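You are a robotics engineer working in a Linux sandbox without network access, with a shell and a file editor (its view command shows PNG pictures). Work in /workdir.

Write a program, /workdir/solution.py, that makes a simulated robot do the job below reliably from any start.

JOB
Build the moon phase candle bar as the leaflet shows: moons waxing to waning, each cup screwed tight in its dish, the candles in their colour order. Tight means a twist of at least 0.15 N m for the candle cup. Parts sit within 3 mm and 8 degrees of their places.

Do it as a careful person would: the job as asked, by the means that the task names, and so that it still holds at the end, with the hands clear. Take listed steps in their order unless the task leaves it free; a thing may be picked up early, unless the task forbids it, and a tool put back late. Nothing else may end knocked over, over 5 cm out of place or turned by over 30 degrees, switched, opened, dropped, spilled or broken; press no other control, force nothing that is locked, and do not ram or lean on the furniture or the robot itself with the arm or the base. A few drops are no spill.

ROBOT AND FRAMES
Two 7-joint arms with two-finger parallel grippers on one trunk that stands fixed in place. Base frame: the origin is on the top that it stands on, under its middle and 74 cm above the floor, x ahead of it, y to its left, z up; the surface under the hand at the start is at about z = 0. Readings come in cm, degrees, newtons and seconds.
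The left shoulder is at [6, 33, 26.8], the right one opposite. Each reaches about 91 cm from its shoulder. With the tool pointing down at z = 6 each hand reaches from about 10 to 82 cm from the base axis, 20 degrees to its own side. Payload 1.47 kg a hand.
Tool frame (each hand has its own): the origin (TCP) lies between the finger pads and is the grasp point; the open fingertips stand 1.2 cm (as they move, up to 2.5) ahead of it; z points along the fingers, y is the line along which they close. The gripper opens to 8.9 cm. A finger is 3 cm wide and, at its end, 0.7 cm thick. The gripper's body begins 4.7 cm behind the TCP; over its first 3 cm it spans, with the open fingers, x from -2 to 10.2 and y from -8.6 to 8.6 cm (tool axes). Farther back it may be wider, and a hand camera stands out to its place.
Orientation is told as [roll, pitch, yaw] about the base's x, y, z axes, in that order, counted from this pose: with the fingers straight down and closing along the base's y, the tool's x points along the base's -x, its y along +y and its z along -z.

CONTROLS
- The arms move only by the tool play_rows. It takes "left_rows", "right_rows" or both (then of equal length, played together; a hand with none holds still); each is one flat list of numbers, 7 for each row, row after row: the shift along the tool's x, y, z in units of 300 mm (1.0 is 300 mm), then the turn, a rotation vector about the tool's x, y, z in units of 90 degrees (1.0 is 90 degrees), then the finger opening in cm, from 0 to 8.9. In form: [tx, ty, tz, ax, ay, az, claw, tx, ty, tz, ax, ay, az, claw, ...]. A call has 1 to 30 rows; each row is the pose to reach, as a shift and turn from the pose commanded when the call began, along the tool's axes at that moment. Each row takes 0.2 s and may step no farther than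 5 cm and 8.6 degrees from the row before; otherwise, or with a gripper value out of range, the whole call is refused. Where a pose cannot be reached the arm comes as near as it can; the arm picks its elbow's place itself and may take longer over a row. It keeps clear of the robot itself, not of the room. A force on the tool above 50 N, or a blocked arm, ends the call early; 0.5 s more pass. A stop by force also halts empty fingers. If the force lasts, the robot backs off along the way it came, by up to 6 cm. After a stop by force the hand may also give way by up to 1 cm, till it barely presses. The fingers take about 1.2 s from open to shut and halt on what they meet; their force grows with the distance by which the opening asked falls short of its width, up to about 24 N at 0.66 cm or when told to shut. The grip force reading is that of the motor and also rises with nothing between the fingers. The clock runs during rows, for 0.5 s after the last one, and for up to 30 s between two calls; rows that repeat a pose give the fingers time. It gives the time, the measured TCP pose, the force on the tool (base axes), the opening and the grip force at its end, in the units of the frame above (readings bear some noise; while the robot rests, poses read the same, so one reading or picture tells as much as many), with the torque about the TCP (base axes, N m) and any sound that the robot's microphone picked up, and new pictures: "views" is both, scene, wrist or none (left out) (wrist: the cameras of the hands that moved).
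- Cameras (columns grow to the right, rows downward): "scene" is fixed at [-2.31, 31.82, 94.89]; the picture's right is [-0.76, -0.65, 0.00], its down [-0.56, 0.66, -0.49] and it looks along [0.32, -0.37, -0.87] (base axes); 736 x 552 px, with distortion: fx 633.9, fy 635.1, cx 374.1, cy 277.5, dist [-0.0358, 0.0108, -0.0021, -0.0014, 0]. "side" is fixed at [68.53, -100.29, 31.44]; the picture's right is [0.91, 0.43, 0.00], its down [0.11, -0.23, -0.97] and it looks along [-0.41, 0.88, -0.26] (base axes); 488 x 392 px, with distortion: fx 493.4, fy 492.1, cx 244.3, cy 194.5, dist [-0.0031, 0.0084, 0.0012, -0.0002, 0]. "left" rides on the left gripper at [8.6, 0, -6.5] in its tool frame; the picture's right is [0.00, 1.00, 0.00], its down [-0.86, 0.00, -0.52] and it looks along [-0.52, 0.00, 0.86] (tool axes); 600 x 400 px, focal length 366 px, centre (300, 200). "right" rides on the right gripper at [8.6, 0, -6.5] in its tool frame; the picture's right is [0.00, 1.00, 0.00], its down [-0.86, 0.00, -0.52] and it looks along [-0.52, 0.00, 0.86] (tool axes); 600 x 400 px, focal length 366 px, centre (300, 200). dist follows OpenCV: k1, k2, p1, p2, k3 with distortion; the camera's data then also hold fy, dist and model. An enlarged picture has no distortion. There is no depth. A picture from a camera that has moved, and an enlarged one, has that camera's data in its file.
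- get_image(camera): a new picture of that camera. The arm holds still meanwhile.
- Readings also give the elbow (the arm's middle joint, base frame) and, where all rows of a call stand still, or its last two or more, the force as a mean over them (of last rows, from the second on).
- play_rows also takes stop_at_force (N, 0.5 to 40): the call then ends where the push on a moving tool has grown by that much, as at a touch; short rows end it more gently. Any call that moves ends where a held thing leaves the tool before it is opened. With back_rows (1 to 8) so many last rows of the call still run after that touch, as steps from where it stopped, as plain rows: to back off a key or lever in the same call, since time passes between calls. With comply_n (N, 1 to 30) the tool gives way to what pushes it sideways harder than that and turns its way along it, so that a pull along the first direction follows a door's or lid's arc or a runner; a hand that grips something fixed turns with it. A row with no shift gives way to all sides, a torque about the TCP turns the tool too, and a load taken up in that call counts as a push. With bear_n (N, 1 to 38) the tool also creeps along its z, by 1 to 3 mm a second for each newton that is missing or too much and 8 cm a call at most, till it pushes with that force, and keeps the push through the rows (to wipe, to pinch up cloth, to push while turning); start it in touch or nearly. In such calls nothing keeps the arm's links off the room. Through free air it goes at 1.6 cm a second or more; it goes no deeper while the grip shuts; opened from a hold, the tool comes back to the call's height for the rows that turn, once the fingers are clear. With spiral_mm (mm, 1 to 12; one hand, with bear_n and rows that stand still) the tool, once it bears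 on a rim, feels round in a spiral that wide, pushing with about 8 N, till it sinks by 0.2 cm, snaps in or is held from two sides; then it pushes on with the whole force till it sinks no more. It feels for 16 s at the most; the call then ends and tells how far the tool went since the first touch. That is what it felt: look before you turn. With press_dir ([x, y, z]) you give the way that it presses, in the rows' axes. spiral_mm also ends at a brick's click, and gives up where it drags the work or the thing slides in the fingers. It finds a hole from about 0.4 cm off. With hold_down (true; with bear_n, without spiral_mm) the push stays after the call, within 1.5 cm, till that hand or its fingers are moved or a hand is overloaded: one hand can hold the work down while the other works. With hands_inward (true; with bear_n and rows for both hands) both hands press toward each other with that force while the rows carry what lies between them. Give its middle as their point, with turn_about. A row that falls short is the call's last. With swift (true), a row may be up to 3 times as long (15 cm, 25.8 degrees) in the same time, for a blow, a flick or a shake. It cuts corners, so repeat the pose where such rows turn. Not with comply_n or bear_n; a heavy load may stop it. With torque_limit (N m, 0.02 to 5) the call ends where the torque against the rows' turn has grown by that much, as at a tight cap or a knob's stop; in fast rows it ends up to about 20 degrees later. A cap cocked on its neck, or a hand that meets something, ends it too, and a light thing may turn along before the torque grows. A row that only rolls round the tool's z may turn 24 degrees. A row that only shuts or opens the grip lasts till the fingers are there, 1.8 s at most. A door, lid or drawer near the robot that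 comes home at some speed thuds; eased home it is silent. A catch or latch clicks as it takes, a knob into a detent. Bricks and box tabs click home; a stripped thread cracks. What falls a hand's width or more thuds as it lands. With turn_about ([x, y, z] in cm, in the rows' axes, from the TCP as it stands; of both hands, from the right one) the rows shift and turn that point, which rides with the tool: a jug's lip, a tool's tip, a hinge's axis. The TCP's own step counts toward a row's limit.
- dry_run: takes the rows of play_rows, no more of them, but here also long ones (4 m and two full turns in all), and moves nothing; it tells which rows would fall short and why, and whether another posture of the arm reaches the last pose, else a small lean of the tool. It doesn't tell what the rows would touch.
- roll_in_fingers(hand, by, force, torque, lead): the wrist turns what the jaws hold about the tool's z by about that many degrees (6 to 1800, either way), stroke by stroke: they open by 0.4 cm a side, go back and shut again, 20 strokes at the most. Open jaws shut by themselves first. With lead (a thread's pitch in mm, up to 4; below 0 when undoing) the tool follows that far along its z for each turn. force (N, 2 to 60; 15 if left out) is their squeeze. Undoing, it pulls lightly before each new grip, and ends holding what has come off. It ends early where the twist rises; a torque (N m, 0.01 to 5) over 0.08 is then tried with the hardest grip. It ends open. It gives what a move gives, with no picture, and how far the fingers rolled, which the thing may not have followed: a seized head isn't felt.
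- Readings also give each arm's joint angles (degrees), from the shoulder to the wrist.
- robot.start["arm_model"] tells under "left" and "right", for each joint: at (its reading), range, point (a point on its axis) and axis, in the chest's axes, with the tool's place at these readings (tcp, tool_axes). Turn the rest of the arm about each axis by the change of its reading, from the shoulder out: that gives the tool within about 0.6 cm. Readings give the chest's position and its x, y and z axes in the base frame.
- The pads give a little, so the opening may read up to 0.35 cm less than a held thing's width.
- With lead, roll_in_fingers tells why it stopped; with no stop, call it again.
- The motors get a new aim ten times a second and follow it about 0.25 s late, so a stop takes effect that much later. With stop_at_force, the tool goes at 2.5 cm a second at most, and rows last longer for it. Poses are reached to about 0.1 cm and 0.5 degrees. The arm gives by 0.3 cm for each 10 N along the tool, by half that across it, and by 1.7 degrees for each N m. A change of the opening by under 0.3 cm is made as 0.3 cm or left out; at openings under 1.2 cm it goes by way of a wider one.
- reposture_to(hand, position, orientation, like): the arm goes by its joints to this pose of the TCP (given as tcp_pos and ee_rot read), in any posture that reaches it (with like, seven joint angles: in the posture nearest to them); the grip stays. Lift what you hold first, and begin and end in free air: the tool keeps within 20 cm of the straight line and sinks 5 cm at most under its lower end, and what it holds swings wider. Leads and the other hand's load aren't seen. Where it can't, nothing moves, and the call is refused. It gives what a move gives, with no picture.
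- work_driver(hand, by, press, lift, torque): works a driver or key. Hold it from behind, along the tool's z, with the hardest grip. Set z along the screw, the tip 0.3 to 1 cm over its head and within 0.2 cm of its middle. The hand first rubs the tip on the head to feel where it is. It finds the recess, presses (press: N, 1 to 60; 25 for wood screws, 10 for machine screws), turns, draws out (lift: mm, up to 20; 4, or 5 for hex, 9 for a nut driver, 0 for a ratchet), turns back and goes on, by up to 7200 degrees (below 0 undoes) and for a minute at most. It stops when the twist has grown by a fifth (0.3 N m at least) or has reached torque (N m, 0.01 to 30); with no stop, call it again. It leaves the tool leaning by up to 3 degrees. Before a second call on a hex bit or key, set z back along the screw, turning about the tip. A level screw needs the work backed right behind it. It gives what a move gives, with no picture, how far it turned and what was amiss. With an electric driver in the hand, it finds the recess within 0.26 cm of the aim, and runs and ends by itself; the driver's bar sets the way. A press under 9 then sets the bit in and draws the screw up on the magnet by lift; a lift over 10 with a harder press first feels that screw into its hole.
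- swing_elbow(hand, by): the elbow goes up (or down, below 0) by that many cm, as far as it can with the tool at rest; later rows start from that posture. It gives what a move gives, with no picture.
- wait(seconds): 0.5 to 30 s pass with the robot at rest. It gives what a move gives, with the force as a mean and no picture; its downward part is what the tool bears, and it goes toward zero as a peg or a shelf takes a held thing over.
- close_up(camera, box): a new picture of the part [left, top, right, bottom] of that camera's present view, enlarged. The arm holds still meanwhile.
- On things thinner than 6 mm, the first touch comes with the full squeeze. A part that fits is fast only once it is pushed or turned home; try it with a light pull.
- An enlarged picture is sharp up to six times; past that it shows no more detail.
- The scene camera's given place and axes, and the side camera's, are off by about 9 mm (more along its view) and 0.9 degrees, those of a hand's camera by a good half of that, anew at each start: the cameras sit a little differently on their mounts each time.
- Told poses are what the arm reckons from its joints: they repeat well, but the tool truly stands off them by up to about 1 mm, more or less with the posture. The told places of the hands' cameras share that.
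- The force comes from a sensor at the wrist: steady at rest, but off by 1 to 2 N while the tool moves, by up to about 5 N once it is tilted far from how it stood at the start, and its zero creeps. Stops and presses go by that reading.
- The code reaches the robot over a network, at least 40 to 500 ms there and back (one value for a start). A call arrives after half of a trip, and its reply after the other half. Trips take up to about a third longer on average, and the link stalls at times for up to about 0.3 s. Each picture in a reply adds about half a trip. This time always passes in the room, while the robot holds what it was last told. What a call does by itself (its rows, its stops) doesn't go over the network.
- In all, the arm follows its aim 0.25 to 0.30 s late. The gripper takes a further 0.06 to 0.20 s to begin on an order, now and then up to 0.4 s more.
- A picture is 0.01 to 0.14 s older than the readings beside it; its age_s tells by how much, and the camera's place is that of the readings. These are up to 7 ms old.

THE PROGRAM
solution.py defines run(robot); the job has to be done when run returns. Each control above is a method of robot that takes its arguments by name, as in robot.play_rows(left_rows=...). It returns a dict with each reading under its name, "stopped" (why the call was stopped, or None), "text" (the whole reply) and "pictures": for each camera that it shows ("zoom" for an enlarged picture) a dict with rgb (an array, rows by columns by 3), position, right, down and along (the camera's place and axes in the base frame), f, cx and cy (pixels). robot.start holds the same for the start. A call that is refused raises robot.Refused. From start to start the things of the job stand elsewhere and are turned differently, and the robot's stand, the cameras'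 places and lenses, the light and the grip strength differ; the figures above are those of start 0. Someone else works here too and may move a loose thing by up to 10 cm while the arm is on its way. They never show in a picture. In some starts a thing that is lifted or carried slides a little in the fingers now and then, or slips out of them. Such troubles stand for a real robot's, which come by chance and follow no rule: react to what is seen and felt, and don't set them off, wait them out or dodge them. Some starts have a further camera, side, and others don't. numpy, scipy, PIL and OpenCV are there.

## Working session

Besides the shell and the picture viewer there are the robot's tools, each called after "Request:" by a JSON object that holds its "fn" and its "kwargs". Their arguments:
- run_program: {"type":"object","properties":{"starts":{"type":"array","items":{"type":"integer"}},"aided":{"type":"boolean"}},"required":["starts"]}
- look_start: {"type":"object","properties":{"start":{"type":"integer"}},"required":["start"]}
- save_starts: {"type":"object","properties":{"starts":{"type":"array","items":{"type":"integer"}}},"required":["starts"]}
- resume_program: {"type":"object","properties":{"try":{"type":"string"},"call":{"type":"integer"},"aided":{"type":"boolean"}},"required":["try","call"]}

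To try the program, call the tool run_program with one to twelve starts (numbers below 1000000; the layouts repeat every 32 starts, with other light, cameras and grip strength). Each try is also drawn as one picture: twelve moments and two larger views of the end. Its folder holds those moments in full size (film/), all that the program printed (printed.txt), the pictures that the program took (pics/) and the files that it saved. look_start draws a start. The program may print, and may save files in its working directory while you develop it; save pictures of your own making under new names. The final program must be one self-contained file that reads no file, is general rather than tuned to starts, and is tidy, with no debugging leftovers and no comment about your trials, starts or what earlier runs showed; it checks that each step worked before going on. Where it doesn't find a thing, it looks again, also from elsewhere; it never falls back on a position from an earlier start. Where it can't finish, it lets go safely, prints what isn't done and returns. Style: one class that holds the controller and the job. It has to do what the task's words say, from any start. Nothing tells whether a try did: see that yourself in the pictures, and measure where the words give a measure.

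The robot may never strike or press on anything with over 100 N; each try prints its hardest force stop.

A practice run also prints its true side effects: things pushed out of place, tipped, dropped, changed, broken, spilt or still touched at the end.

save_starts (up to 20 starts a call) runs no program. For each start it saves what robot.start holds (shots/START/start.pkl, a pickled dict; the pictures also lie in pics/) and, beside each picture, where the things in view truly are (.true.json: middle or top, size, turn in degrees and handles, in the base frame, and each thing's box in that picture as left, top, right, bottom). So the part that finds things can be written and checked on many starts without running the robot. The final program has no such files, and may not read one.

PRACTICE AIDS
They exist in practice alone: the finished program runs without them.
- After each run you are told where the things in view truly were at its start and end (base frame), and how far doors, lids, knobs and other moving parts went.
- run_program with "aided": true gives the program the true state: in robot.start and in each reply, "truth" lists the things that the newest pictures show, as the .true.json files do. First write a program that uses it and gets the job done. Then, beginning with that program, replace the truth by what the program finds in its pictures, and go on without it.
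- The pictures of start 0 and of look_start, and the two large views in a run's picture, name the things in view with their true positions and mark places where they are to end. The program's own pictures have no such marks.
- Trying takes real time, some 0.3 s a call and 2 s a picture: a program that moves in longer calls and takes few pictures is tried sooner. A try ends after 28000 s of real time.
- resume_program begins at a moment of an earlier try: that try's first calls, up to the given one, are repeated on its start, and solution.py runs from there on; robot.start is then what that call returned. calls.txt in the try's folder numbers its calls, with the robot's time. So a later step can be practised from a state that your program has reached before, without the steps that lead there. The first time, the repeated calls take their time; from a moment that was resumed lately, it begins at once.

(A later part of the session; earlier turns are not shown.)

```bash
cd /workdir; wc -l src/*; cat src/a_head.py src/b_control.py
```

```text
  197 src/a_head.py
  355 src/b_control.py
  247 src/c_vision.py
   97 src/d_stock.py
  163 src/e_survey.py
  389 src/f_job.py
 1448 total
"""Builds the moon phase candle bar: seven moons, four dishes, four cups and four candles.

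Lengths are in cm and angles in degrees. A pose is a 4 x 4 matrix in the robot's base frame.
Everything is found with the two hand cameras, whose mounts are calibrated on the bar first.
"""
from contextlib import suppress
from itertools import product
from types import SimpleNamespace

import cv2
import numpy as np
from scipy.optimize import least_squares
from scipy.spatial.transform import Rotation

HANDS = ('left', 'right')
UP = np.array([0.0, 0.0, 1.0])
TOOL_DOWN = np.diag([-1.0, 1.0, -1.0, 1.0])


def shift(x=0.0, y=0.0, z=0.0):
    pose = np.eye(4)
    pose[:3, 3] = x, y, z
    return pose


def turn(x=0.0, y=0.0, z=0.0):
    pose = np.eye(4)
    pose[:3, :3] = Rotation.from_rotvec([x, y, z], degrees=True).as_matrix()
    return pose


def apply(pose, points):
    return np.asarray(points, float) @ pose[:3, :3].T + pose[:3, 3]


def inverse(pose):
    return np.linalg.inv(pose)


def rotvec(pose):
    return Rotation.from_matrix(pose[..., :3, :3]).as_rotvec(degrees=True)


def bearing(vector):
    return np.degrees(np.arctan2(vector[..., 1], vector[..., 0]))


def wrap(angle):
    return (angle + 180) % 360 - 180


def yawed(pose, angle):
    """The pose turned about the upright through its origin."""
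    return shift(*pose[:3, 3]) @ turn(z=angle) @ shift(*-pose[:3, 3]) @ pose


def hand_pose(point, azimuth, tilt=0.0):
    """Fingers down at the point, the camera on the side of the azimuth and raised by the tilt."""
    return shift(*point) @ turn(z=azimuth + 180) @ TOOL_DOWN @ turn(y=tilt)


def fingertip(opening):
    """How far the fingertips stand ahead of the TCP."""
    return np.sqrt(30.25 - (opening / 2 - 0.9) ** 2) - 3.0


def pinch(point, azimuth, tilt, width, floor):
    """The tool pose that has the point between the pads and the fingers' lowest corner at the floor's height."""
    side, lean, height = (1 if tilt >= 0 else -1), np.radians(abs(tilt) + 1e-6), point[2] - floor
    behind = (min(height / np.tan(lean), 3 / np.cos(lean) - height * np.tan(lean)) - height * np.tan(lean)) / 2
    corner = apply(shift(*point) @ turn(z=azimuth), [-side * behind, 0, -height])
    return hand_pose(corner, azimuth, tilt) @ shift(1.5 * side, 0, -fingertip(width))


CAMERA_MOUNT = shift(8.62, 0, -6.46) @ turn(z=90) @ turn(x=-31.12)


def lattice(x, y, z, pitch):
    """Points that fill the box with these ranges."""
    axes = [np.linspace(a, b, int(np.ceil(abs(b - a) / pitch)) + 1) for a, b in (x, y, z)]
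    return np.stack(np.meshgrid(*axes), -1).reshape(-1, 3)


def finger_boxes(opening):
    """The two fingers as boxes in the tool frame."""
    tip, inner = fingertip(opening), opening / 2
    return [((-1.5, 1.5), (side * inner, side * (inner + thick)), (tip - back, tip - front))
            for side in (1, -1) for thick, front, back in ((0.7, 0, 1.0), (1.35, 1.0, 4.1), (1.9, 4.1, 5.1))]


def hand_spheres(opening):
    """Rows of x, y, z and radius that cover the hand and its camera, in the tool frame."""
    tip = fingertip(opening)
    parts = [(lattice(*box, 1.4 if i % 3 == 1 else 1.0), 0.2 if i % 3 else 0.1) for i, box in enumerate(finger_boxes(opening))]
    for x, side in product((-0.5, 0.5), (1, -1)):
        knuckle = [x, side * (5.3 + 0.37 * opening), tip - 6.6 - 0.18 * opening]
        parts += [(np.linspace([x, side * (opening / 2 + 1.8), tip - 5.3], knuckle, 6), 0.25),
                  (np.linspace(knuckle, [x, side * 5, -6.5 - 0.3 * opening], 4), 0.3)]
    parts += [(lattice((-x, x), (-y, y), (z, z), 2.1), 1.0) for x, y, z in
              ((1.6, 4.2, -5.6), (1.9, 4.2, -7.6), (2.1, 4.0, -9.8), (2.4, 3.8, -12), (2.7, 3.5, -14.5))]
    parts += [(lattice((-4.4, -4.4), (-0.9, 0.9), (-11.4, -9.5), 2), 1.4),
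              (np.linspace([4.5, 0, -12.3], [7.5, 0, -10], 3), 0.9), ([[9.35, 0, -8.55]], 2.2)]
    return np.vstack([np.c_[points, np.full(len(points), radius)] for points, radius in parts])


class Setback(Exception):
    """A step did not work out; it may be tried again after a fresh look."""


class Blocked(Setback):
    """The arm cannot take the planned posture; another one may do."""


CELL = 0.25
MAP_ORIGIN = np.array([-20.0, -100.0])
MAP_SHAPE = (440, 800)
MAP_POINTS = np.float32(np.dstack([*(MAP_ORIGIN[:, None, None] + CELL * np.indices(MAP_SHAPE)), np.ones(MAP_SHAPE)]))


def circle(radius, z=0.0, number=24):
    angles = np.linspace(0, 2 * np.pi, number, endpoint=False)
    return np.c_[radius * np.cos(angles), radius * np.sin(angles), np.full(number, z)]


def ramp(values, zero, one):
    return np.clip((values - zero) / (one - zero), 0, 1)


def block(length, width, low, high):
    return lattice((-length / 2, length / 2), (-width / 2, width / 2), (low, high), 1000)


def cylinder(radius, low, high):
    return np.vstack([circle(radius, low), circle(radius, high)])


def moon_shape(terminator):
    """A foot and a disc, in slices. The origin is under the foot; the round side faces +x."""
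    angles = np.radians(np.linspace(-90, 90, 13))
    rims = [[[x, y, 2.8 + 2.5 * np.sin(angle)] for x in 2.5 * np.cos(angle) * np.array([1, terminator])
             for y in (-0.4, 0.4)] for angle in angles]
    return [block(2.8, 0.9, 0, 0.65)] + [np.array(a + b) for a, b in zip(rims, rims[1:])]


BAR_TOP = 2.2
BAR = lattice((-21, 21), (-6, 5.6), (0, BAR_TOP), 50)
RACK_TOP = 2.0
SLOTS = [shift(5.8 * (i - 3), 3.4, BAR_TOP) for i in range(7)]
STUDS = [shift(10 * (i - 1.5), -2.6, BAR_TOP) for i in range(4)]
MOONS = {'crescent': moon_shape(0.4), 'half': moon_shape(0.0), 'gibbous': moon_shape(-0.48), 'full': moon_shape(-1.0)}
DISH_RIM = circle(2.6, 1.1, 48)
CANDLE_TIP = np.vstack([circle(0.65, 9.2), circle(0.2, 10)])
SHAPES = {'dish': [DISH_RIM], 'cup': [cylinder(1.2, -1.55, 1.55)], 'candle': [np.vstack([circle(0.65, 1.6), CANDLE_TIP])], **MOONS}
HIDDEN = {'moon': [block(1.6, 0.7, -1.1, 0)], 'dish': [cylinder(2.6, 0, 1.1)], 'cup': [],
          'candle': [cylinder(0.65, 0, 1.6), cylinder(0.1, 10, 11)]}
COLOURS = ('green', 'yellow', 'red', 'blue')
PHASES = ('crescent', 'half', 'gibbous', 'full', 'gibbous', 'half', 'crescent')
SLOT_HOLE = block(1.92, 0.87, -0.08, -0.08)
STUD = cylinder(0.27, 0.05, 1.12)
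MAST_FOOT = [cylinder(4.7, 0, 4.5), block(7, 7, 4.5, 7.5), lattice((-10, 7.3), (-2.7, 2.7), (8.5, 10.6), 1000),
             cylinder(3.6, 8.5, 13) - [7.5, 0, 0]]
MAST = [np.vstack([circle(1.7, z) - [0.2 * z - 1.7, 0, 0] for z in (low, low + 8)]) for low in range(10, 58, 8)]


def make_part(kind, sort, pose):
    """A moon's sort is its phase and a candle's its colour. The shape is what shows of the body; a cup's z points to its socket."""
    shape = SHAPES[sort if kind == 'moon' else kind]
    return SimpleNamespace(kind=kind, sort=sort, pose=pose, shape=shape, body=shape + HIDDEN[kind],
                           colour={'moon': 'gold', 'dish': 'grey', 'cup': 'brass'}.get(kind, sort), score=0.0, known=False)


def moved(part, pose):
    return make_part(part.kind, part.sort, pose)


def middle(part):
    points = apply(part.pose, np.vstack(part.shape))
    return (points.min(0) + points.max(0)) / 2


def standing(part):
    return abs(part.pose[2, 2]) > 0.7


PLACES = {('moon', i): make_part('moon', PHASES[i], SLOTS[i] @ turn(z=180 * (i > 3))) for i in range(7)}
PLACES.update({('dish', i): make_part('dish', None, STUDS[i]) for i in range(4)})
PLACES.update({('cup', i): make_part('cup', None, STUDS[i] @ shift(z=1.84)) for i in range(4)})
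PLACES.update({('candle', i): make_part('candle', COLOURS[i], STUDS[i] @ shift(z=1.68)) for i in range(4)})
DEPTHS = {'moon': 1.1, 'dish': 1.2, 'cup': 0.6, 'candle': 1.7}
WIDTHS = {'moon': 0.8, 'dish': 5.2, 'cup': 2.4, 'candle': 1.3}
HOLDS = {'moon': [(3.6, 1.8), (4.4, 3.7)], 'dish': [(0.7, 0.25)], 'cup': [(0.75, -0.1)], 'candle': [(8.0, 5.9)]}
BENEATH = {'cup': 'dish', 'candle': 'cup'}
THREAD = 0.3
TWIST = 0.22
HOVER = 7.0
SPARE = 1.1
LEVELS = np.array([1.2, 2.2, 2.5, 3.5, 4.6, 5.7, 7.6, 10.6, 11.7, 15, 21, 30, 90])


class CandleBar:
    """The controller and the job."""

    def __init__(self, robot):
        self.robot = robot
        self.reading = robot.start
        self.arms = [self.describe_arm(name) for name in HANDS]
        column = [cylinder(6.5, 0, 1.5)] + [cylinder(5, z, z + 6) for z in range(1, 30, 6)]
        self.uprights = MAST_FOOT + MAST + [apply(shift(*arm.shoulder[:2]), piece) for arm in self.arms for piece in column]
        self.bar = self.leaflet = None
        self.parts = []
        self.done = set()
        self.misses = []
        self.features, self.view_count = {}, 0
        self.random = np.random.default_rng(0)
        self.stale = False
        self.patience = 25
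        self.clutter = np.zeros(MAP_SHAPE, np.float32)
        self.levels = []
        self.map_obstacles()

    # ------------------------------------------------------------------ kinematics

    def describe_arm(self, name):
        model = self.reading['arm_model'][name]
        chest, tool = shift(*self.reading['chest position']), shift(*model['tcp'])
        chest[:3, :3] = np.transpose(self.reading['chest axes'])
        tool[:3, :3] = np.transpose(model['tool_axes'])
        axes = np.array(model['axis']) @ chest[:3, :3].T
        arm = SimpleNamespace(name=name, axes=axes / np.linalg.norm(axes, axis=1, keepdims=True),
                              points=apply(chest, model['point']), at=np.array(model['at']),
                              limits=np.array(model['range']), tool=chest @ tool, mount=CAMERA_MOUNT,
                              claw=8.9, load=None, parked=False, sweeps=0)
        arm.shoulder = arm.points[0]
        arm.side = np.sign(arm.shoulder[1])
        arm.aim = self.pose(arm)
        return arm

    def pose(self, arm):
        pose = shift(*self.reading[arm.name + '_tcp_pos'])
        pose[:3, :3] = Rotation.from_euler('xyz', self.reading[arm.name + '_ee_rot'], degrees=True).as_matrix()
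        return pose @ TOOL_DOWN

    def joints(self, arm):
        return np.array(self.reading[arm.name + '_joint angles'], float)

    def width(self, arm):
        return self.reading[arm.name + '_grip_width']

    def forward(self, arm, joints):
        """Tool poses, joint axes and joint points for rows of joint angles."""
        carried = np.tile(np.eye(4), (len(joints), 1, 1))
        axes, points = [], []
        for axis, point, angle in zip(arm.axes, arm.points, np.radians(joints - arm.at).T):
            axes.append(carried[:, :3, :3] @ axis)
            points.append(carried[:, :3, :3] @ point + carried[:, :3, 3])
            carried[:, :3, :3] = carried[:, :3, :3] @ Rotation.from_rotvec(angle[:, None] * axis).as_matrix()
            carried[:, :3, 3] = points[-1] - carried[:, :3, :3] @ point
        return carried @ arm.tool, np.stack(axes, 1), np.stack(points, 1)

    def solve(self, arm, goals, seeds):
        """Joint angles near the seeds that reach the goal poses, and by how much they miss them."""
        joints = seeds.copy()
        for step in range(32):
            tools, axes, points = self.forward(arm, joints)
            error = np.c_[goals[:, :3, 3] - tools[:, :3, 3], 25 * np.radians(rotvec(goals @ inverse(tools)))]
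            jacobian = np.concatenate([np.cross(axes, tools[:, None, :3, 3] - points), 25 * axes], 2)
            excess = joints - np.clip(joints, arm.limits[:, 0] + 8, arm.limits[:, 1] - 8)
            stiff, pull = 300 * (excess != 0), np.array([0, 0, 1, 0, 0.3, 0, 0]) * (step < 24)
            matrix = jacobian @ jacobian.transpose(0, 2, 1) + np.eye(7) * (1 + pull + stiff)[:, None]
            push = jacobian @ error[..., None] + np.radians(pull * (seeds - joints) - stiff * excess)[..., None]
            change = np.degrees(np.linalg.solve(matrix, push)[..., 0])
            joints += change * 15 / np.maximum(15, abs(change).max(1, keepdims=True))
        return joints, np.linalg.norm(error, axis=1)

    def seeds(self, arm, goals, flip):
        """Elbow-up postures; a flipped wrist (1 or -1) reaches close to the arm's own column."""
        sense = np.sign(arm.axes[0, 2])
        heading = bearing(goals[:, :3, 3] - arm.shoulder)
        camera = bearing(goals[:, :3, 1]) + 90
        seeds = np.tile([0.0, -12, 0, 150, 165 * flip, -32 if flip else 40, 0], (len(goals), 1))
        seeds[:, 0] = sense * heading
        seeds[:, 6] = wrap(sense * (heading - camera) - seeds[:, 4])
        return seeds

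    # ------------------------------------------------------------------ obstacles

    @staticmethod
    def cells(points):
        """Row and column of the map cells under these points."""
        index = np.rint((np.asarray(points)[..., :2] - MAP_ORIGIN) / CELL).astype(int)
        return np.clip(index[..., 0], 0, MAP_SHAPE[0] - 1), np.clip(index[..., 1], 0, MAP_SHAPE[1] - 1)

    def paint(self, chart, points, value):
        """Fills the hull of the points in a map."""
        corners = np.stack(self.cells(points)[::-1], -1).astype(np.int32)
        cv2.fillConvexPoly(chart, cv2.convexHull(corners), float(value))

    def placed(self):
        return [self.target(key) for key in self.done]

    def map_obstacles(self, without=None):
        """Keeps, for each level, the distance to the nearest thing at least that high."""
        solids = [apply(shift(*arm.shoulder[:2]), circle(6.5, 2.2)) for arm in self.arms]
        solids += MAST_FOOT + [lattice((-20, 1.5), (-2, 2), (90, 90), 30)]
        if self.bar is not None:
            solids += [apply(self.bar, BAR)] + [apply(self.bar @ stud, STUD) for stud in STUDS]
            solids += [apply(self.leaflet, lattice((0.55 * low - 0.5, 21), (-21.5, 21.5), (high, high), 50))
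                       for low, high in zip(np.r_[0, LEVELS], LEVELS[:-1])]
            solids += [apply(part.pose, np.vstack(part.body)) for part in self.parts + self.placed() if part is not without]
        heights = np.zeros(MAP_SHAPE, np.float32)
        for points in sorted(solids, key=lambda points: points[:, 2].max()):
            self.paint(heights, points, points[:, 2].max())
        heights = np.searchsorted(LEVELS + 0.06, np.maximum(heights, self.clutter)) + (heights + self.clutter > 0)
        self.levels = [(LEVELS[level - 1], CELL * cv2.distanceTransform(np.uint8(heights < level), cv2.DIST_L2, 5))
                       for level in np.unique(heights[heights > 0])]

    def room(self, spheres):
        """The gaps between spheres and the things on the table; the fingertips' small spheres may skim over them."""
        row, column = self.cells(spheres)
        z, radius = spheres[..., 2], spheres[..., 3]
        trust = np.where(radius < 0.3, 25, 1)
        gaps = trust * z
        for height, distance in self.levels:
            gaps = np.minimum(gaps, np.hypot(distance[row, column], trust * np.maximum(z - height, 0)))
        return gaps - radius

    def link_spheres(self, arm, joints):
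        """Spheres over the upper arm, and over the forearm and the wrist."""
        tools, axes, points = self.forward(arm, joints)
        shoulder, elbow, wrist, flange = points[:, 0], points[:, 3], points[:, 5], points[:, 6]

        def chain(start, end, number, radius):
            centres = np.linspace(start, end, number, axis=1)
            return np.concatenate([centres, np.full((*centres.shape[:2], 1), radius)], 2)

        upper = [chain(shoulder, shoulder - 6 * arm.side * axes[:, 1], 2, 5.5), chain(shoulder, elbow, 6, 5.5)]
        lower = [chain(elbow, wrist, 7, 5.5), chain(flange + 10 * (flange - tools[:, :3, 3]) / 15.3, flange, 4, 4.7)]
        return np.concatenate(upper, 1), np.concatenate(lower, 1)

    @staticmethod
    def carried_spheres(tools, spheres):
        centres = spheres[:, :3] @ tools[:, :3, :3].transpose(0, 2, 1) + tools[:, None, :3, 3]
        return np.concatenate([centres, np.broadcast_to(spheres[:, 3:], (*centres.shape[:2], 1))], 2)

    def clearance(self, arm, joints, spheres, other_too=False):
        """For each posture, the least gap of the arm and the tool's spheres to the table's things and the robot."""
        def gaps(ours, theirs):
            distance = np.linalg.norm(ours[:, :, None, :3] - theirs[:, None, :, :3], axis=3)
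            return (distance - ours[:, :, None, 3] - theirs[:, None, :, 3]).min((1, 2))

        hand = self.carried_spheres(self.forward(arm, joints)[0], spheres)
        upper, lower = self.link_spheres(arm, joints)
        other = self.other(arm)
        fixed = [[*each.shoulder[:2], z, 6.0] for each in self.arms for z in range(3, 24, 4)]
        fixed += [[*other.shoulder + [0, 0, z], 13.0] for z in (0, 10)]
        if other_too:
            posture = self.joints(other)[None]
            fixed += list(np.concatenate(self.link_spheres(other, posture), 1)[0])
            fixed += [[*point, 7.0] for point in apply(self.pose(other), [[0, 0, -3], [6, 0, -8], [0, 0, -10]])]
        moving = np.concatenate([hand, lower], 1)
        return np.min([self.room(np.concatenate([hand, lower, upper[:, 4:]], 1)).min(1),
                       gaps(moving, np.array(fixed)[None]), gaps(hand, upper),
                       gaps(lower[:, -4:], upper[:, :5])], 0)

    def other(self, arm):
        return self.arms[arm is self.arms[0]]

    def plan(self, arm, routes, opening, margin=0.1):
        """The cost and the first posture of each route, a list of poses whose last is the tightest."""
        routes, spheres = np.array(routes), hand_spheres(opening)
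        costs, postures = np.full(len(routes), np.inf), np.zeros((len(routes), 7))
        gaps = np.min([self.room(self.carried_spheres(poses, spheres)).min(1) for poses in routes.swapaxes(0, 1)], 0)
        reach = np.linalg.norm(routes[:, -1, :2, 3] - arm.shoulder[:2], axis=1)
        for flip in (0, 1, -1):
            open_ = np.flatnonzero((gaps > margin) & (reach < (27 if flip else 88)))
            if not len(open_):
                continue
            joints, cost = self.seeds(arm, routes[open_, -1], flip), np.zeros(len(open_))
            for poses in routes[open_].swapaxes(0, 1)[::-1]:
                before = joints
                joints, miss = self.solve(arm, poses, joints)
                gap = self.clearance(arm, joints, spheres)
                strain = (((joints[:, 2] / 70) ** 2 + (joints[:, 6] / 160) ** 6 + np.maximum(0, 3 - joints[:, 3] / 20))
                          + 1.5 * abs(flip) + 3 * np.maximum(0, 1 - (gap - margin) / 2.5) ** 2)
                jump = cost.any() and abs(joints - before)[:, 3:6].max(1) > 70
                cost = np.maximum(cost, np.where((miss < 0.08) & (gap > margin) & ~np.asarray(jump), strain + 1e-6, np.inf))
            cost += sum(8 * (abs(joints - posture).max(1) < 25) for each, posture in self.misses if each is arm)
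            better = cost < costs[open_]
            costs[open_[better]], postures[open_[better]] = cost[better], joints[better]
        return costs, postures

    # ------------------------------------------------------------------ motion

    def call(self, control, **arguments):
        reply = getattr(self.robot, control)(**arguments)
        if 'left_tcp_pos' in reply:
            self.reading = reply
        return reply

    def rows(self, arm, goal, step, hold=0):
        way = inverse(arm.aim) @ goal
        offset, rotation = way[:3, 3], rotvec(way)
        number = int(np.clip(np.ceil(max(np.linalg.norm(offset) / step, np.linalg.norm(rotation) / 8)), 1, 30 - hold))
        shares = np.minimum(np.arange(1, number + hold + 1) / number, 1)
        flat = [float(value) for share in shares for value in (*offset * share / 30, *rotation * share / 90, arm.claw)]
        return {arm.name + '_rows': flat}

    def move(self, arm, goal, step=3.0, hold=0, **options):
        """Goes straight to the goal; tells whether something stopped the move."""
        stopped = self.call('play_rows', **self.rows(arm, goal, step, hold), **options)['stopped']
        astray = np.linalg.norm(self.pose(arm)[:3, 3] - goal[:3, 3]) > 1.0
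        arm.aim = self.pose(arm) if stopped or astray else goal
        return bool(stopped) or astray

    def rise(self, arm, height, **options):
        return self.move(arm, shift(z=height) @ arm.aim, **options)

    def grip(self, arm, opening):
        arm.claw = opening
        self.move(arm, arm.aim)
        return self.width(arm)

    def reposture(self, arm, goal, joints):
        angles = Rotation.from_matrix((goal @ TOOL_DOWN)[:3, :3]).as_euler('xyz', degrees=True)
        try:
            reply = self.call('reposture_to', hand=arm.name, position=goal[:3, 3].tolist(),
                              orientation=angles.tolist(), like=joints.tolist())
        except self.robot.Refused:
            return False
        arm.aim = goal
        if reply['stopped'] or np.linalg.norm(self.pose(arm)[:3, 3] - goal[:3, 3]) > 1.0:
            arm.aim = self.pose(arm)
            raise Setback('the arm was stopped on its way')
        return True

    def find_way(self, arm, joints):
        """Postures to pass through, the given one last, so that the arm and its load stay clear."""
        spheres = hand_spheres(self.width(arm))
        if arm.load:
            spheres = np.vstack([spheres, np.pad(apply(arm.load.pose, np.vstack(arm.load.body)), [(0, 0), (0, 1)])])
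        spheres[:, 3] = np.maximum(spheres[:, 3], 0.3)
        ends = np.array([self.joints(arm), joints])
        tools, end_gaps = self.forward(arm, ends)[0], self.clearance(arm, ends, spheres, True)

        def farthest(start, end):
            """The last clear posture over the table on this line; near the ends, less room is asked for."""
            path = np.linspace(start, end, int(abs(end - start).max() / 3) + 2)
            points = self.forward(arm, path)[0][:, :3, 3]
            away = np.linalg.norm(points[:, None] - tools[:, :3, 3], axis=2)
            tight = self.clearance(arm, path, spheres, True) < np.minimum(margin, (end_gaps - 0.3 + 0.1 * away).min(1))
            tight |= (abs(points - [25, 0, 24]) > [37, 76, 26]).any(1) & (away.min(1) > 15)
            return path[max(0, tight.argmax() - 2)] if tight.any() else end

        ways, hints = [list(ends)], []
        for height in (20, 32):
            raised = tools.copy()
            raised[:, 2, 3] = np.maximum(raised[:, 2, 3] + 5, height)
            first, last = self.solve(arm, raised, ends)[0]
            ways += [[ends[0], *stops, joints] for stops in ([first], [last], [first, last])]
            hints += [first, last]
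        for margin in (2.5, 1.2):
            way = next((way for way in ways if all(farthest(a, b) is b for a, b in zip(way, way[1:]))), None)
            way = way or self.explore(arm, ends, hints, farthest)
            if way:
                return way[1:]
        raise self.blocked(arm, joints, 'there is no free way')

    def explore(self, arm, ends, hints, farthest):
        """Grows a random tree of clear moves from either end till the two meet, and straightens the way found."""
        typical = np.array([[0, -25, 0, 115, 0, 90, 0], *ends])
        trees = [[[end]] for end in ends]
        for attempt in range(500):
            order = trees[::(1, -1)[attempt % 2]]
            if attempt < len(hints):
                aim = hints[attempt]
            elif attempt % 3:
                aim = self.random.normal(order[0][self.random.integers(len(order[0]))][-1], 20)
            else:
                aim = self.random.uniform(typical.min(0) - 25, typical.max(0) + 25)
            aim = np.clip(aim, arm.limits[:, 0] + 8, arm.limits[:, 1] - 8)
            for tree in order:
                branch = min(tree, key=lambda branch: np.linalg.norm(branch[-1] - aim))
                aim = farthest(branch[-1], aim)
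                if np.array_equal(aim, branch[-1]):
                    break
                tree.append(branch + [aim])
            if trees[0][-1][-1] is trees[1][-1][-1]:
                rest, way = trees[0][-1][1:] + trees[1][-1][-2::-1], [ends[0]]
                while rest:
                    index = next((i for i in range(len(rest))[::-1] if farthest(way[-1], rest[i]) is rest[i]), 0)
                    way, rest = way + [rest[index]], rest[index + 1:]
                return way
        return None

    def blocked(self, arm, joints, why):
        """Notes a posture that later plans are to avoid."""
        self.misses.append((arm, joints))
        return Blocked(why)

    @staticmethod
    def insist(action):
        """Repeats an action that plans its own way, as long as it is only blocked."""
        for _ in range(6):
            try:
                return action()
            except Blocked as blocked:
                why = str(blocked)
        raise Setback(why)

    def swing(self, arm, start, end, goal=None, depth=5):
        """Goes from one posture to the next, in pieces so short that the robot has no other way to choose."""
        tools = self.forward(arm, np.linspace(start, end, 9))[0]
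        bulge = np.linalg.norm(tools[:, :3, 3] - np.linspace(tools[0, :3, 3], tools[-1, :3, 3], 9), axis=1).max()
        sag = tools[[0, -1], 2, 3].min() - tools[:, 2, 3].min()
        lean = np.linalg.norm(tools[:, :3, 2] - np.linspace(tools[0, :3, 2], tools[-1, :3, 2], 9), axis=1).max()
        short = bulge < 7 and sag < 3 and lean < (0.15 if arm.load else 0.6)
        if (short or not depth) and self.reposture(arm, tools[-1] if goal is None else goal, end):
            return True
        halfway = (start + end) / 2
        return depth > 0 and self.swing(arm, start, halfway, None, depth - 1) and self.swing(arm, halfway, end, goal, depth - 1)

    def travel(self, arm, goal, joints, then=None):
        """Takes the arm through free air to the goal, in the posture given, and makes sure that it can go on from there."""
        if not self.other(arm).parked and arm.parked:
            self.park(self.other(arm))
        stops = self.find_way(arm, joints)
        arm.parked = False
        if not all(self.swing(arm, self.joints(arm), stop, goal if stop is stops[-1] else None) for stop in stops):
            raise self.blocked(arm, joints, 'the arm cannot get there')
        if then is not None and 'fall short' in self.call('dry_run', **self.rows(arm, then, 1.0))['text']:
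            raise self.blocked(arm, joints, 'the arm cannot get down there')

    def go(self, arm, goals, penalties=0.0):
        """Travels to the handiest of these poses."""
        def attempt():
            costs, postures = self.plan(arm, [[goal] for goal in goals], self.width(arm), margin=1.0)
            best = np.argmin(costs + penalties)
            if costs[best] == np.inf:
                raise Setback('a pose is out of reach')
            self.travel(arm, goals[best], postures[best])

        self.insist(attempt)

    def around(self, arm, heading, reach, height, tilt=0.0):
        """A pose at that reach from the arm's column; the heading counts outward from straight ahead."""
        azimuth = arm.side * heading
        return hand_pose(apply(shift(*arm.shoulder[:2]) @ turn(z=azimuth), [reach, 0, height]), azimuth, tilt)

    def park(self, arm):
        arm.parked = False
        self.go(arm, [self.around(arm, heading, 36, 36) for heading in (70, 100)], [0, 2])
        arm.parked = True
```

```bash
cd /workdir; cat src/c_vision.py src/d_stock.py
```

```text
    # ------------------------------------------------------------------ pictures

    def look(self, arm):
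        picture = self.call('get_image', camera=arm.name)['pictures'][arm.name]
        return self.make_view(arm, picture, self.pose(arm), self.width(arm))

    def make_view(self, arm, picture, tool, opening):
        self.view_count += 1
        view = SimpleNamespace(arm=arm, tool=tool, opening=opening, load=arm.load, rgb=picture['rgb'], f=picture['f'],
                               centre=np.array([picture['cx'], picture['cy']]) - 0.5, number=self.view_count)
        return self.unmasked(view)

    @staticmethod
    def camera(view):
        return view.tool @ view.arm.mount

    def project(self, view, points, camera=None):
        seen = apply(inverse(self.camera(view) if camera is None else camera), points)
        return view.f * seen[..., :2] / np.maximum(seen[..., 2:], 0.01) + view.centre

    def locate(self, view, pixel, height):
        """Where the ray through a pixel meets that height."""
        camera = self.camera(view)
        ray = camera[:3, :3] @ [*(pixel - view.centre), view.f]
        return camera[:3, 3] + ray * (height - camera[2, 3]) / ray[2]

    @staticmethod
    def chroma(view):
        """Red and blue against green, as logarithms."""
        logs = np.log(cv2.GaussianBlur(view.rgb.astype(np.float32), (0, 0), 0.8) + 4)
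        return logs[..., 0] - logs[..., 1], logs[..., 2] - logs[..., 1]

    def learn_table_colour(self, arm, views):
        red, blue = np.concatenate([np.array(self.chroma(view))[:, :260] for view in views], 1)
        counts, reds, blues = np.histogram2d(red.ravel(), blue.ravel(), [np.arange(0.08, 0.5, 0.01), np.arange(-0.18, 0.2, 0.01)])
        i, j = np.unravel_index(cv2.GaussianBlur(counts, (0, 0), 2).argmax(), counts.shape)
        arm.table_colour = np.float32([reds[i], blues[j]])

    def feature(self, view, name):
        """How much each pixel looks like that, from 0 to 1; colours are taken relative to the table's."""
        key = view.number, name
        if key not in self.features:
            red, blue = np.array(self.chroma(view)) - view.arm.table_colour[:, None, None]
            light = cv2.GaussianBlur(view.rgb.astype(np.float32).mean(2), (0, 0), 0.6) / 255
            makers = {
                'table': lambda: ramp(red, -0.14, -0.08) * ramp(red, 0.32, 0.24) * ramp(abs(blue), 0.14, 0.07),
                'grey': lambda: ramp(red, -0.04, -0.18) * ramp(red, -0.45, -0.35) * ramp(abs(blue), 0.25, 0.15),
                'wood': lambda: ramp(light, 0.55, 0.4) * ramp(blue, -0.02, -0.1) * ramp(blue, -0.6, -0.45),
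                'gold': lambda: ramp(blue, -0.4, -0.8) * ramp(red, -0.35, -0.2) * ramp(red, 0.7, 0.5),
                'brass': lambda: ramp(blue, -0.15, -0.55) * ramp(red, -0.35, -0.2),
                'yellow': lambda: ramp(blue, -0.55, -1.1) * ramp(red, -0.35, -0.2) * ramp(red, 0.3, 0.15),
                'green': lambda: ramp(red, -0.2, -0.5) * ramp(blue, 0.1, -0.1),
                'red': lambda: ramp(red, 0.3, 0.8),
                'blue': lambda: ramp(blue, 0.08, 0.35),
                'dark': lambda: 1 - 2 * light,
                'light': lambda: 2 * light}
            self.features = dict(list(self.features.items())[-35:])
            self.features[key] = makers[name]().astype(np.float32)
        return self.features[key]

    def render(self, view, pose, shape, size=None, corner=(0, 0)):
        """The silhouette of a shape, which is a list of convex pieces."""
        mask = np.zeros(view.rgb.shape[:2] if size is None else size, np.uint8)
        to_camera = inverse(self.camera(view)) @ pose
        for piece in shape:
            points = apply(to_camera, piece)
            if points[:, 2].min() > 1:
                pixels = np.clip(view.f * points[:, :2] / points[:, 2:] + view.centre - corner, -4000, 4000)
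                cv2.fillConvexPoly(mask, cv2.convexHull(np.int32(np.rint(16 * pixels))), 1, cv2.LINE_8, 4)
        return mask

    def unmasked(self, view):
        """The view with all pixels counted as visible that the robot does not cover."""
        hidden = self.render(view, view.tool, [lattice(*box, 1000) for box in finger_boxes(view.opening)])
        slack = 41 if view.arm.mount is CAMERA_MOUNT else 9
        hidden = cv2.dilate(hidden, np.ones((slack, slack))) | self.render(view, np.eye(4), self.uprights)
        return SimpleNamespace(**{**vars(view), 'visible': 1 - hidden})

    def cover(self, view, parts):
        """The pixels that these parts take up, with a margin."""
        mask = np.zeros(view.rgb.shape[:2], np.uint8)
        for part in parts:
            mask |= self.render(view, part.pose, part.body)
        return cv2.dilate(mask, np.ones((9, 9)))

    def masked(self, view, parts=()):
        """The view without the pixels of these parts and of the hand's load."""
        held = [moved(view.load, view.tool @ view.load.pose)] if view.load else []
        return SimpleNamespace(**{**vars(view), 'visible': view.visible * (1 - self.cover(view, [*parts, *held]))})

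    @staticmethod
    def sample(image, pixels):
        pixels = np.float32(np.clip(pixels, -100, 2000))
        return cv2.remap(np.asarray(image, np.float32), pixels[..., 0], pixels[..., 1], cv2.INTER_LINEAR, borderValue=0)

    def mosaic(self, views, name, height, known=()):
        """A feature on the map's cells at that height, as the mean over the views; known parts count as bare table."""
        total, count = np.zeros(MAP_SHAPE, np.float32), np.zeros(MAP_SHAPE, np.float32)
        for view in views:
            seen = cv2.transform(MAP_POINTS, (inverse(self.camera(view)) @ shift(z=height - 1))[:3])
            pixels = view.f * seen[..., :2] / np.maximum(seen[..., 2:], 0.01) + np.float32(view.centre)
            weight = self.sample(view.visible, pixels)
            image = np.where(self.cover(view, known), np.float32(name == 'table'), self.feature(view, name))
            total += weight * self.sample(image, pixels)
            count += weight
        return total / np.maximum(count, 1)

    # ------------------------------------------------------------------ fitting shapes

    def edge_marks(self, view, pose, piece, name, reach):
        """Points on a convex piece's outline, the pixels where the picture shows them, and the outline's normals."""
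        corners = self.project(view, apply(pose, piece))
        order = cv2.convexHull(np.float32(corners), returnPoints=False)[:, 0]
        starts, ends = piece[order], piece[np.roll(order, -1)]
        ways = corners[np.roll(order, -1)] - corners[order]
        lengths = np.linalg.norm(ways, axis=1) + 1e-9
        travelled = np.r_[0, np.cumsum(np.minimum(lengths, 3000))]
        spots = np.arange(1.5, travelled[-1], max(3, travelled[-1] / 200))
        side = np.searchsorted(travelled, spots) - 1
        share = (spots - travelled[side]) / np.diff(travelled)[side]
        points = starts[side] + share[:, None] * (ends - starts)[side]
        normals = (ways[:, ::-1] * [1, -1] / lengths[:, None])[side]
        pixels = self.project(view, apply(pose, points))
        steps = np.arange(-reach - 1, reach + 1.01, 0.5)
        across = pixels[:, None] + steps[:, None] * normals[:, None]
        if not len(points):
            return points, pixels, normals, np.zeros(0, bool)
        profile = self.sample(self.feature(view, name), across)
        drop = profile[:, :-4] - profile[:, 4:]
        peak = drop[:, 1:-1].argmax(1) + 1
        before, top, after = (drop[np.arange(len(peak)), peak + i] for i in (-1, 0, 1))
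        offset = steps[peak + 2] + 0.25 * np.clip((before - after) / (before - 2 * top + after - 1e-6), -2, 2)
        shown = (self.sample(view.visible, across).min(1) > 0.9) & (apply(pose, points)[:, 2] > 0.03)
        sharp = (top > (0.06 if name in ('dark', 'light') else 0.15)) & (top >= before) & (top >= after)
        return points[shown], (pixels + offset[:, None] * normals)[shown], normals[shown], sharp[shown]

    def align(self, views, pose, pieces, reaches, slack=(1, 1, 0, 0, 0, 10), calibrate=False):
        """Fits a pose to the edges of (piece, feature) pairs; gives it and the share of the edges that agree.

        slack bounds the shifts and turns along the pose's axes. With calibrate, the camera's mount is fitted too.
        """
        arm = views[0].arm
        slack = np.r_[slack, np.repeat([0.5, 0.15], 3) * calibrate]
        free = np.flatnonzero(slack)
        start, mount, state = pose, arm.mount, np.zeros(len(free))

        def changed(values):
            change = np.zeros(12)
            change[free] = values
            return start @ shift(*change[:3]) @ turn(*change[3:6]), mount @ shift(*change[6:9]) @ turn(*change[9:])

        def misfits(values, marks):
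            moved, mounted = changed(values)
            return np.concatenate([((self.project(view, apply(moved, points), view.tool @ mounted if calibrate else None)
                                     - pixels) * normals).sum(1) for view, (points, pixels, normals) in zip(views, marks)])

        for reach in reaches:
            found = [[np.concatenate(column) for column in
                      zip(*[self.edge_marks(view, pose, piece, name, reach) for piece, name in pieces])] for view in views]
            marks = [[column[each[3]] for column in each[:3]] for each in found]
            state = least_squares(lambda values: np.r_[misfits(values, marks), values / slack[free]], state,
                                  loss='cauchy' if reach < 4 else 'soft_l1', f_scale=0.25 * reach, max_nfev=8).x
            pose = changed(state)[0]
            if calibrate:
                arm.mount = changed(state)[1]
        return pose, (abs(misfits(state, marks)) < 1.2).sum() / max(30, sum(len(each[3]) for each in found))

    def match(self, view, pose, shape, name, radius):
        """Slides a shape over the picture, up to that far; gives the best contrast (0 to 1) and the pose there."""
        points = apply(pose, np.vstack(shape))
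        middle, pixels = points.mean(0), self.project(view, points)
        scale = view.f / np.linalg.norm(middle - self.camera(view)[:3, 3])
        rim, reach = max(2, round(0.35 * scale)), round(radius * scale)
        corner = np.floor(pixels.min(0)).astype(int) - rim - 2
        size = np.ceil(pixels.max(0)).astype(int) + rim + 3 - corner
        if size.max() > 700 or abs(corner).max() > 900:
            return 0.0, pose
        inside = self.render(view, pose, shape, size[::-1], corner)
        outside = cv2.dilate(inside, cv2.getStructuringElement(cv2.MORPH_ELLIPSE, (2 * rim + 1,) * 2)) - inside
        window = np.float32([[1, 0, reach - corner[0]], [0, 1, reach - corner[1]]])
        seen, image = (cv2.warpAffine(each, window, tuple(int(n) for n in size + 2 * reach), flags=cv2.INTER_NEAREST)
                       for each in (view.visible, self.feature(view, name)))
        seen = np.float32(seen)
        within, beside = (cv2.matchTemplate(image * seen, mask, cv2.TM_CCORR)
                          / np.maximum(cv2.matchTemplate(seen, mask, cv2.TM_CCORR), least * mask.sum() + 1)
                          for mask, least in ((np.float32(inside), 0.6), (np.float32(outside), 0.3)))
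        _, score, _, best = cv2.minMaxLoc(within - beside)
        moved = self.locate(view, self.project(view, middle) + best - reach, middle[2])
        return score, shift(*(moved - middle)) @ pose

    # ------------------------------------------------------------------ the bar and the cameras

    def bar_pieces(self):
        pieces = [(BAR, 'dark')]
        pieces += [(apply(slot, SLOT_HOLE), 'dark') for i, slot in enumerate(SLOTS) if ('moon', i) not in self.done]
        pieces += [(apply(stud, STUD), 'gold') for i, stud in enumerate(STUDS) if ('cup', i) not in self.done]
        pieces += [(apply(stud, DISH_RIM), 'light') for i, stud in enumerate(STUDS) if ('dish', i) in self.done]
        return pieces + [(apply(PLACES[key].pose, PLACES[key].shape[0]), 'gold') for key in self.done if key[0] == 'cup']

    @staticmethod
    def spot(yaws, layers):
        """The flat pose at which (map, region) pairs agree best; a region tells which local x, y belong to it."""
        offsets = np.dstack([*(np.indices((101, 101)) - 49.5) * 2 * CELL, np.zeros((101, 101))])
        best = 0.0, np.eye(4)
        for yaw in yaws:
            x, y, _ = apply(turn(z=-yaw), offsets).transpose(2, 0, 1)
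            response = np.mean([cv2.filter2D(chart[::2, ::2], -1, np.float32(region(x, y) / region(x, y).sum()))
                                for chart, region in layers], 0)
            _, score, _, (column, row) = cv2.minMaxLoc(response)
            if score > best[0]:
                best = score, shift(*MAP_ORIGIN + 2 * CELL * np.array([row, column]) - CELL) @ turn(z=yaw)
        return best

    def spot_bar(self, views):
        """A dark oblong with the table round it; it may come out turned end for end."""
        contrast = self.mosaic(views, 'wood', BAR_TOP) - self.mosaic(views, 'table', BAR_TOP)
        return self.spot(range(0, 180, 2), [
            (contrast, lambda x, y: (abs(x) < 21) & (abs(y) < 5.8)),
            (-contrast, lambda x, y: abs(np.maximum(abs(x) - 21, abs(y) - 5.8) - 1) < 1)])

    def spot_leaflet(self, views):
        """The middle of the leaflet's lower edge, with x pointing the way it leans."""
        contrast = self.mosaic(views, 'grey', 0) - self.mosaic(views, 'table', 0)
        return self.spot(range(-60, 61, 2), [
            (contrast, lambda x, y: (abs(x - 2) < 2) & (abs(y) < 21)),
            (-contrast, lambda x, y: (abs(x + 1) < 1) & (abs(y) < 21)),
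            (-contrast, lambda x, y: (abs(x - 1) < 1) & (abs(abs(y) - 22) < 1))])

    def orient_bar(self, views, pose):
        """Of the two ways round, the one that puts the slots on the dark spots."""
        def darkness(candidate):
            spots = apply(candidate, [slot[:3, 3] for slot in SLOTS])[None]
            total = 0.0
            for view in views:
                pixels = self.project(view, spots)
                light = self.feature(view, 'light')
                hollow = cv2.morphologyEx(light, cv2.MORPH_BLACKHAT, np.ones((25, 25)))
                total += (self.sample(cv2.dilate(hollow, np.ones((9, 9))), pixels) * self.sample(view.visible, pixels)).sum()
            return total

        return max(pose, pose @ turn(z=180), key=darkness)

    def calibrate(self, views, pose):
        """Fits the mount of the camera that took these views, and the bar's pose with it."""
        pose, _ = self.align(views, pose, self.bar_pieces()[:1], (30, 18, 10, 6), (3, 3, 0, 0, 0, 10), True)
        return self.align(views, self.orient_bar(views, pose), self.bar_pieces(), (6, 4, 3, 2, 2), calibrate=True)

    # ------------------------------------------------------------------ finding the parts

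    def floor(self, points):
        """The height of what lies under these points: the bar or the table."""
        local = apply(inverse(self.bar), points)[..., :2]
        return BAR_TOP * ((local > BAR.min(0)[:2]) & (local < BAR.max(0)[:2])).all(-1)

    def peaks(self, views, name, heights, radius, least, ground):
        """Places on the ground given where a feature stands out in a round patch at these heights."""
        chart = np.mean([self.mosaic(views, name, height, self.parts + self.placed()) for height in heights], 0)
        distance = CELL * np.hypot(*np.indices((41, 41)) - 20)
        patch, ring = distance <= radius, abs(distance - radius - 1.2) < 0.6
        response = cv2.filter2D(chart, -1, np.float32(patch / patch.sum() - ring / ring.sum()))
        self.paint(response, apply(self.leaflet, lattice((0, 60), (-21, 21), (0, 0), 60)), 0)
        tops = (response * ground > least) & (response >= cv2.dilate(response, np.uint8(distance <= 2)))
        return [shift(*MAP_ORIGIN + CELL * cell) for cell in np.argwhere(tops)]

    def best_views(self, views, point, count=5):
        """The nearest views that show the surroundings of a point."""
        def rank(view):
            shown = self.sample(view.visible, self.project(view, point + circle(2.0)[None])).mean()
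            return np.linalg.norm(self.camera(view)[:3, 3] - point) / (shown ** 3 + 1e-6)

        return [view for view in sorted(views, key=rank)[:count] if rank(view) < 130]

    def rate(self, views, part, radius):
        """The part moved to where the views show it best, with the mean contrast as its score."""
        scores, poses = zip(*[self.match(view, part.pose, part.shape, part.colour, radius) for view in views])
        found = moved(part, np.average(poses, 0, np.maximum(scores, 0.01) ** 2))
        found.score = np.mean(scores)
        return found

    def recognise(self, views, guesses, radius, yaws=()):
        """The guess that the views bear out best, after turning the better ones by the yaws, one after another."""
        rated = sorted((self.rate(views, guess, radius) for guess in guesses), key=lambda part: -part.score)
        for yaw in yaws:
            rated = [max([self.rate(views, moved(part, yawed(part.pose, angle)), 0.4) for angle in (0, -yaw, yaw)],
                         key=lambda part: part.score) for part in rated[:3]]
        return max(rated, key=lambda part: part.score)

    def lacking(self, kind, sort=None):
        """How many such parts are still wanted that are neither in a hand nor in the stock."""
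        def count(parts):
            return sum(part.kind == kind and sort in (None, part.sort) for part in parts if part)

        return count(PLACES.values()) - count(self.placed() + self.parts + [arm.load for arm in self.arms])

    def adopt(self, views, spots, guesses, yaws=(), least=0.42):
        """Tries the guesses at each spot and adds the clearest finds to the stock, as far as they are wanted."""
        found = []
        for spot in spots:
            rivals = [moved(guess, spot @ guess.pose) for guess in guesses]
            near = self.best_views(views, middle(rivals[0]))
            if near:
                found.append(self.recognise(near, rivals, 1.0, yaws))
        for part in sorted(found, key=lambda part: -part.score):
            apart = all(np.linalg.norm(middle(part) - middle(other)) > 2.3 for other in self.parts + self.placed())
            if part.score > least and apart and self.lacking(part.kind, part.sort if part.kind == 'candle' else None) > 0:
                self.parts.append(part)

    def take_stock(self, views):
        """Finds the loose parts, and maps whatever else is not bare table."""
        self.parts = []
        bare = cv2.blur(self.mosaic(views, 'table', RACK_TOP), (17, 17))
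        for colour in COLOURS:
            if self.lacking('candle', colour):
                spots = self.peaks(views, colour, [3, 6, 9], 0.6, 0.25, bare < 0.4)
                self.adopt(views, spots, [make_part('candle', colour, shift(z=0.6))])
        if self.lacking('moon'):
            guesses = [make_part('moon', phase, shift(z=RACK_TOP) @ turn(z=yaw) @ shift(x=-lean))
                       for phase, lean in zip(PHASES, (1.0, 0.8, 0.4, 0)) for yaw in range(0, 360, 30)]
            self.adopt(views, self.peaks(views, 'gold', [2.5, 4, 5.5], 0.9, 0.12, bare < 0.4), guesses, (10, 4))
        for floor, least in (0, 0.6), (BAR_TOP, 0.45):
            ground = self.floor(MAP_POINTS) == floor
            if self.lacking('cup'):
                spots = self.peaks(views, 'gold', [floor + 1.2], 1.2, 0.2, ground)
                self.adopt(views, spots, self.cup_guesses(shift(z=floor)), (7,), 0.5)
            if self.lacking('dish'):
                spots = self.peaks(views, 'grey', [floor + 1.1], 2.5, least / 2, ground)
                self.adopt(views, spots, [make_part('dish', None, shift(z=floor))], (), least)
        self.map_clutter(views)

    def map_clutter(self, views):
        """What is not seen to be bare table counts as high as a box, but as low as a rack round racked parts."""
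        bar = SimpleNamespace(pose=self.bar, body=[BAR])
        leaflet = SimpleNamespace(pose=self.leaflet, body=[np.vstack([lattice((0, 20), (-21, 21), (0, 0), 50),
                                                                      lattice((16, 16), (-21, 21), (29, 29), 50)])])
        bare = self.mosaic(views, 'table', 1.0, self.parts + self.placed() + [bar, leaflet])
        self.paint(bare, apply(self.bar, block(44, 14, 0, 0)), 1)
        heights = np.full(MAP_SHAPE, 4.6, np.float32)
        for part in self.parts:
            if part.kind in ('moon', 'candle') and standing(part):
                self.paint(heights, apply(part.pose, circle(5.5)), BAR_TOP)
                self.paint(bare, apply(part.pose, block(6, 4.6, 0, 0) if part.kind == 'moon' else circle(2.6)), 0)
        self.clutter = heights * cv2.morphologyEx(np.uint8(bare < 0.4), cv2.MORPH_OPEN, np.ones((3, 3)))
        self.map_obstacles()
```

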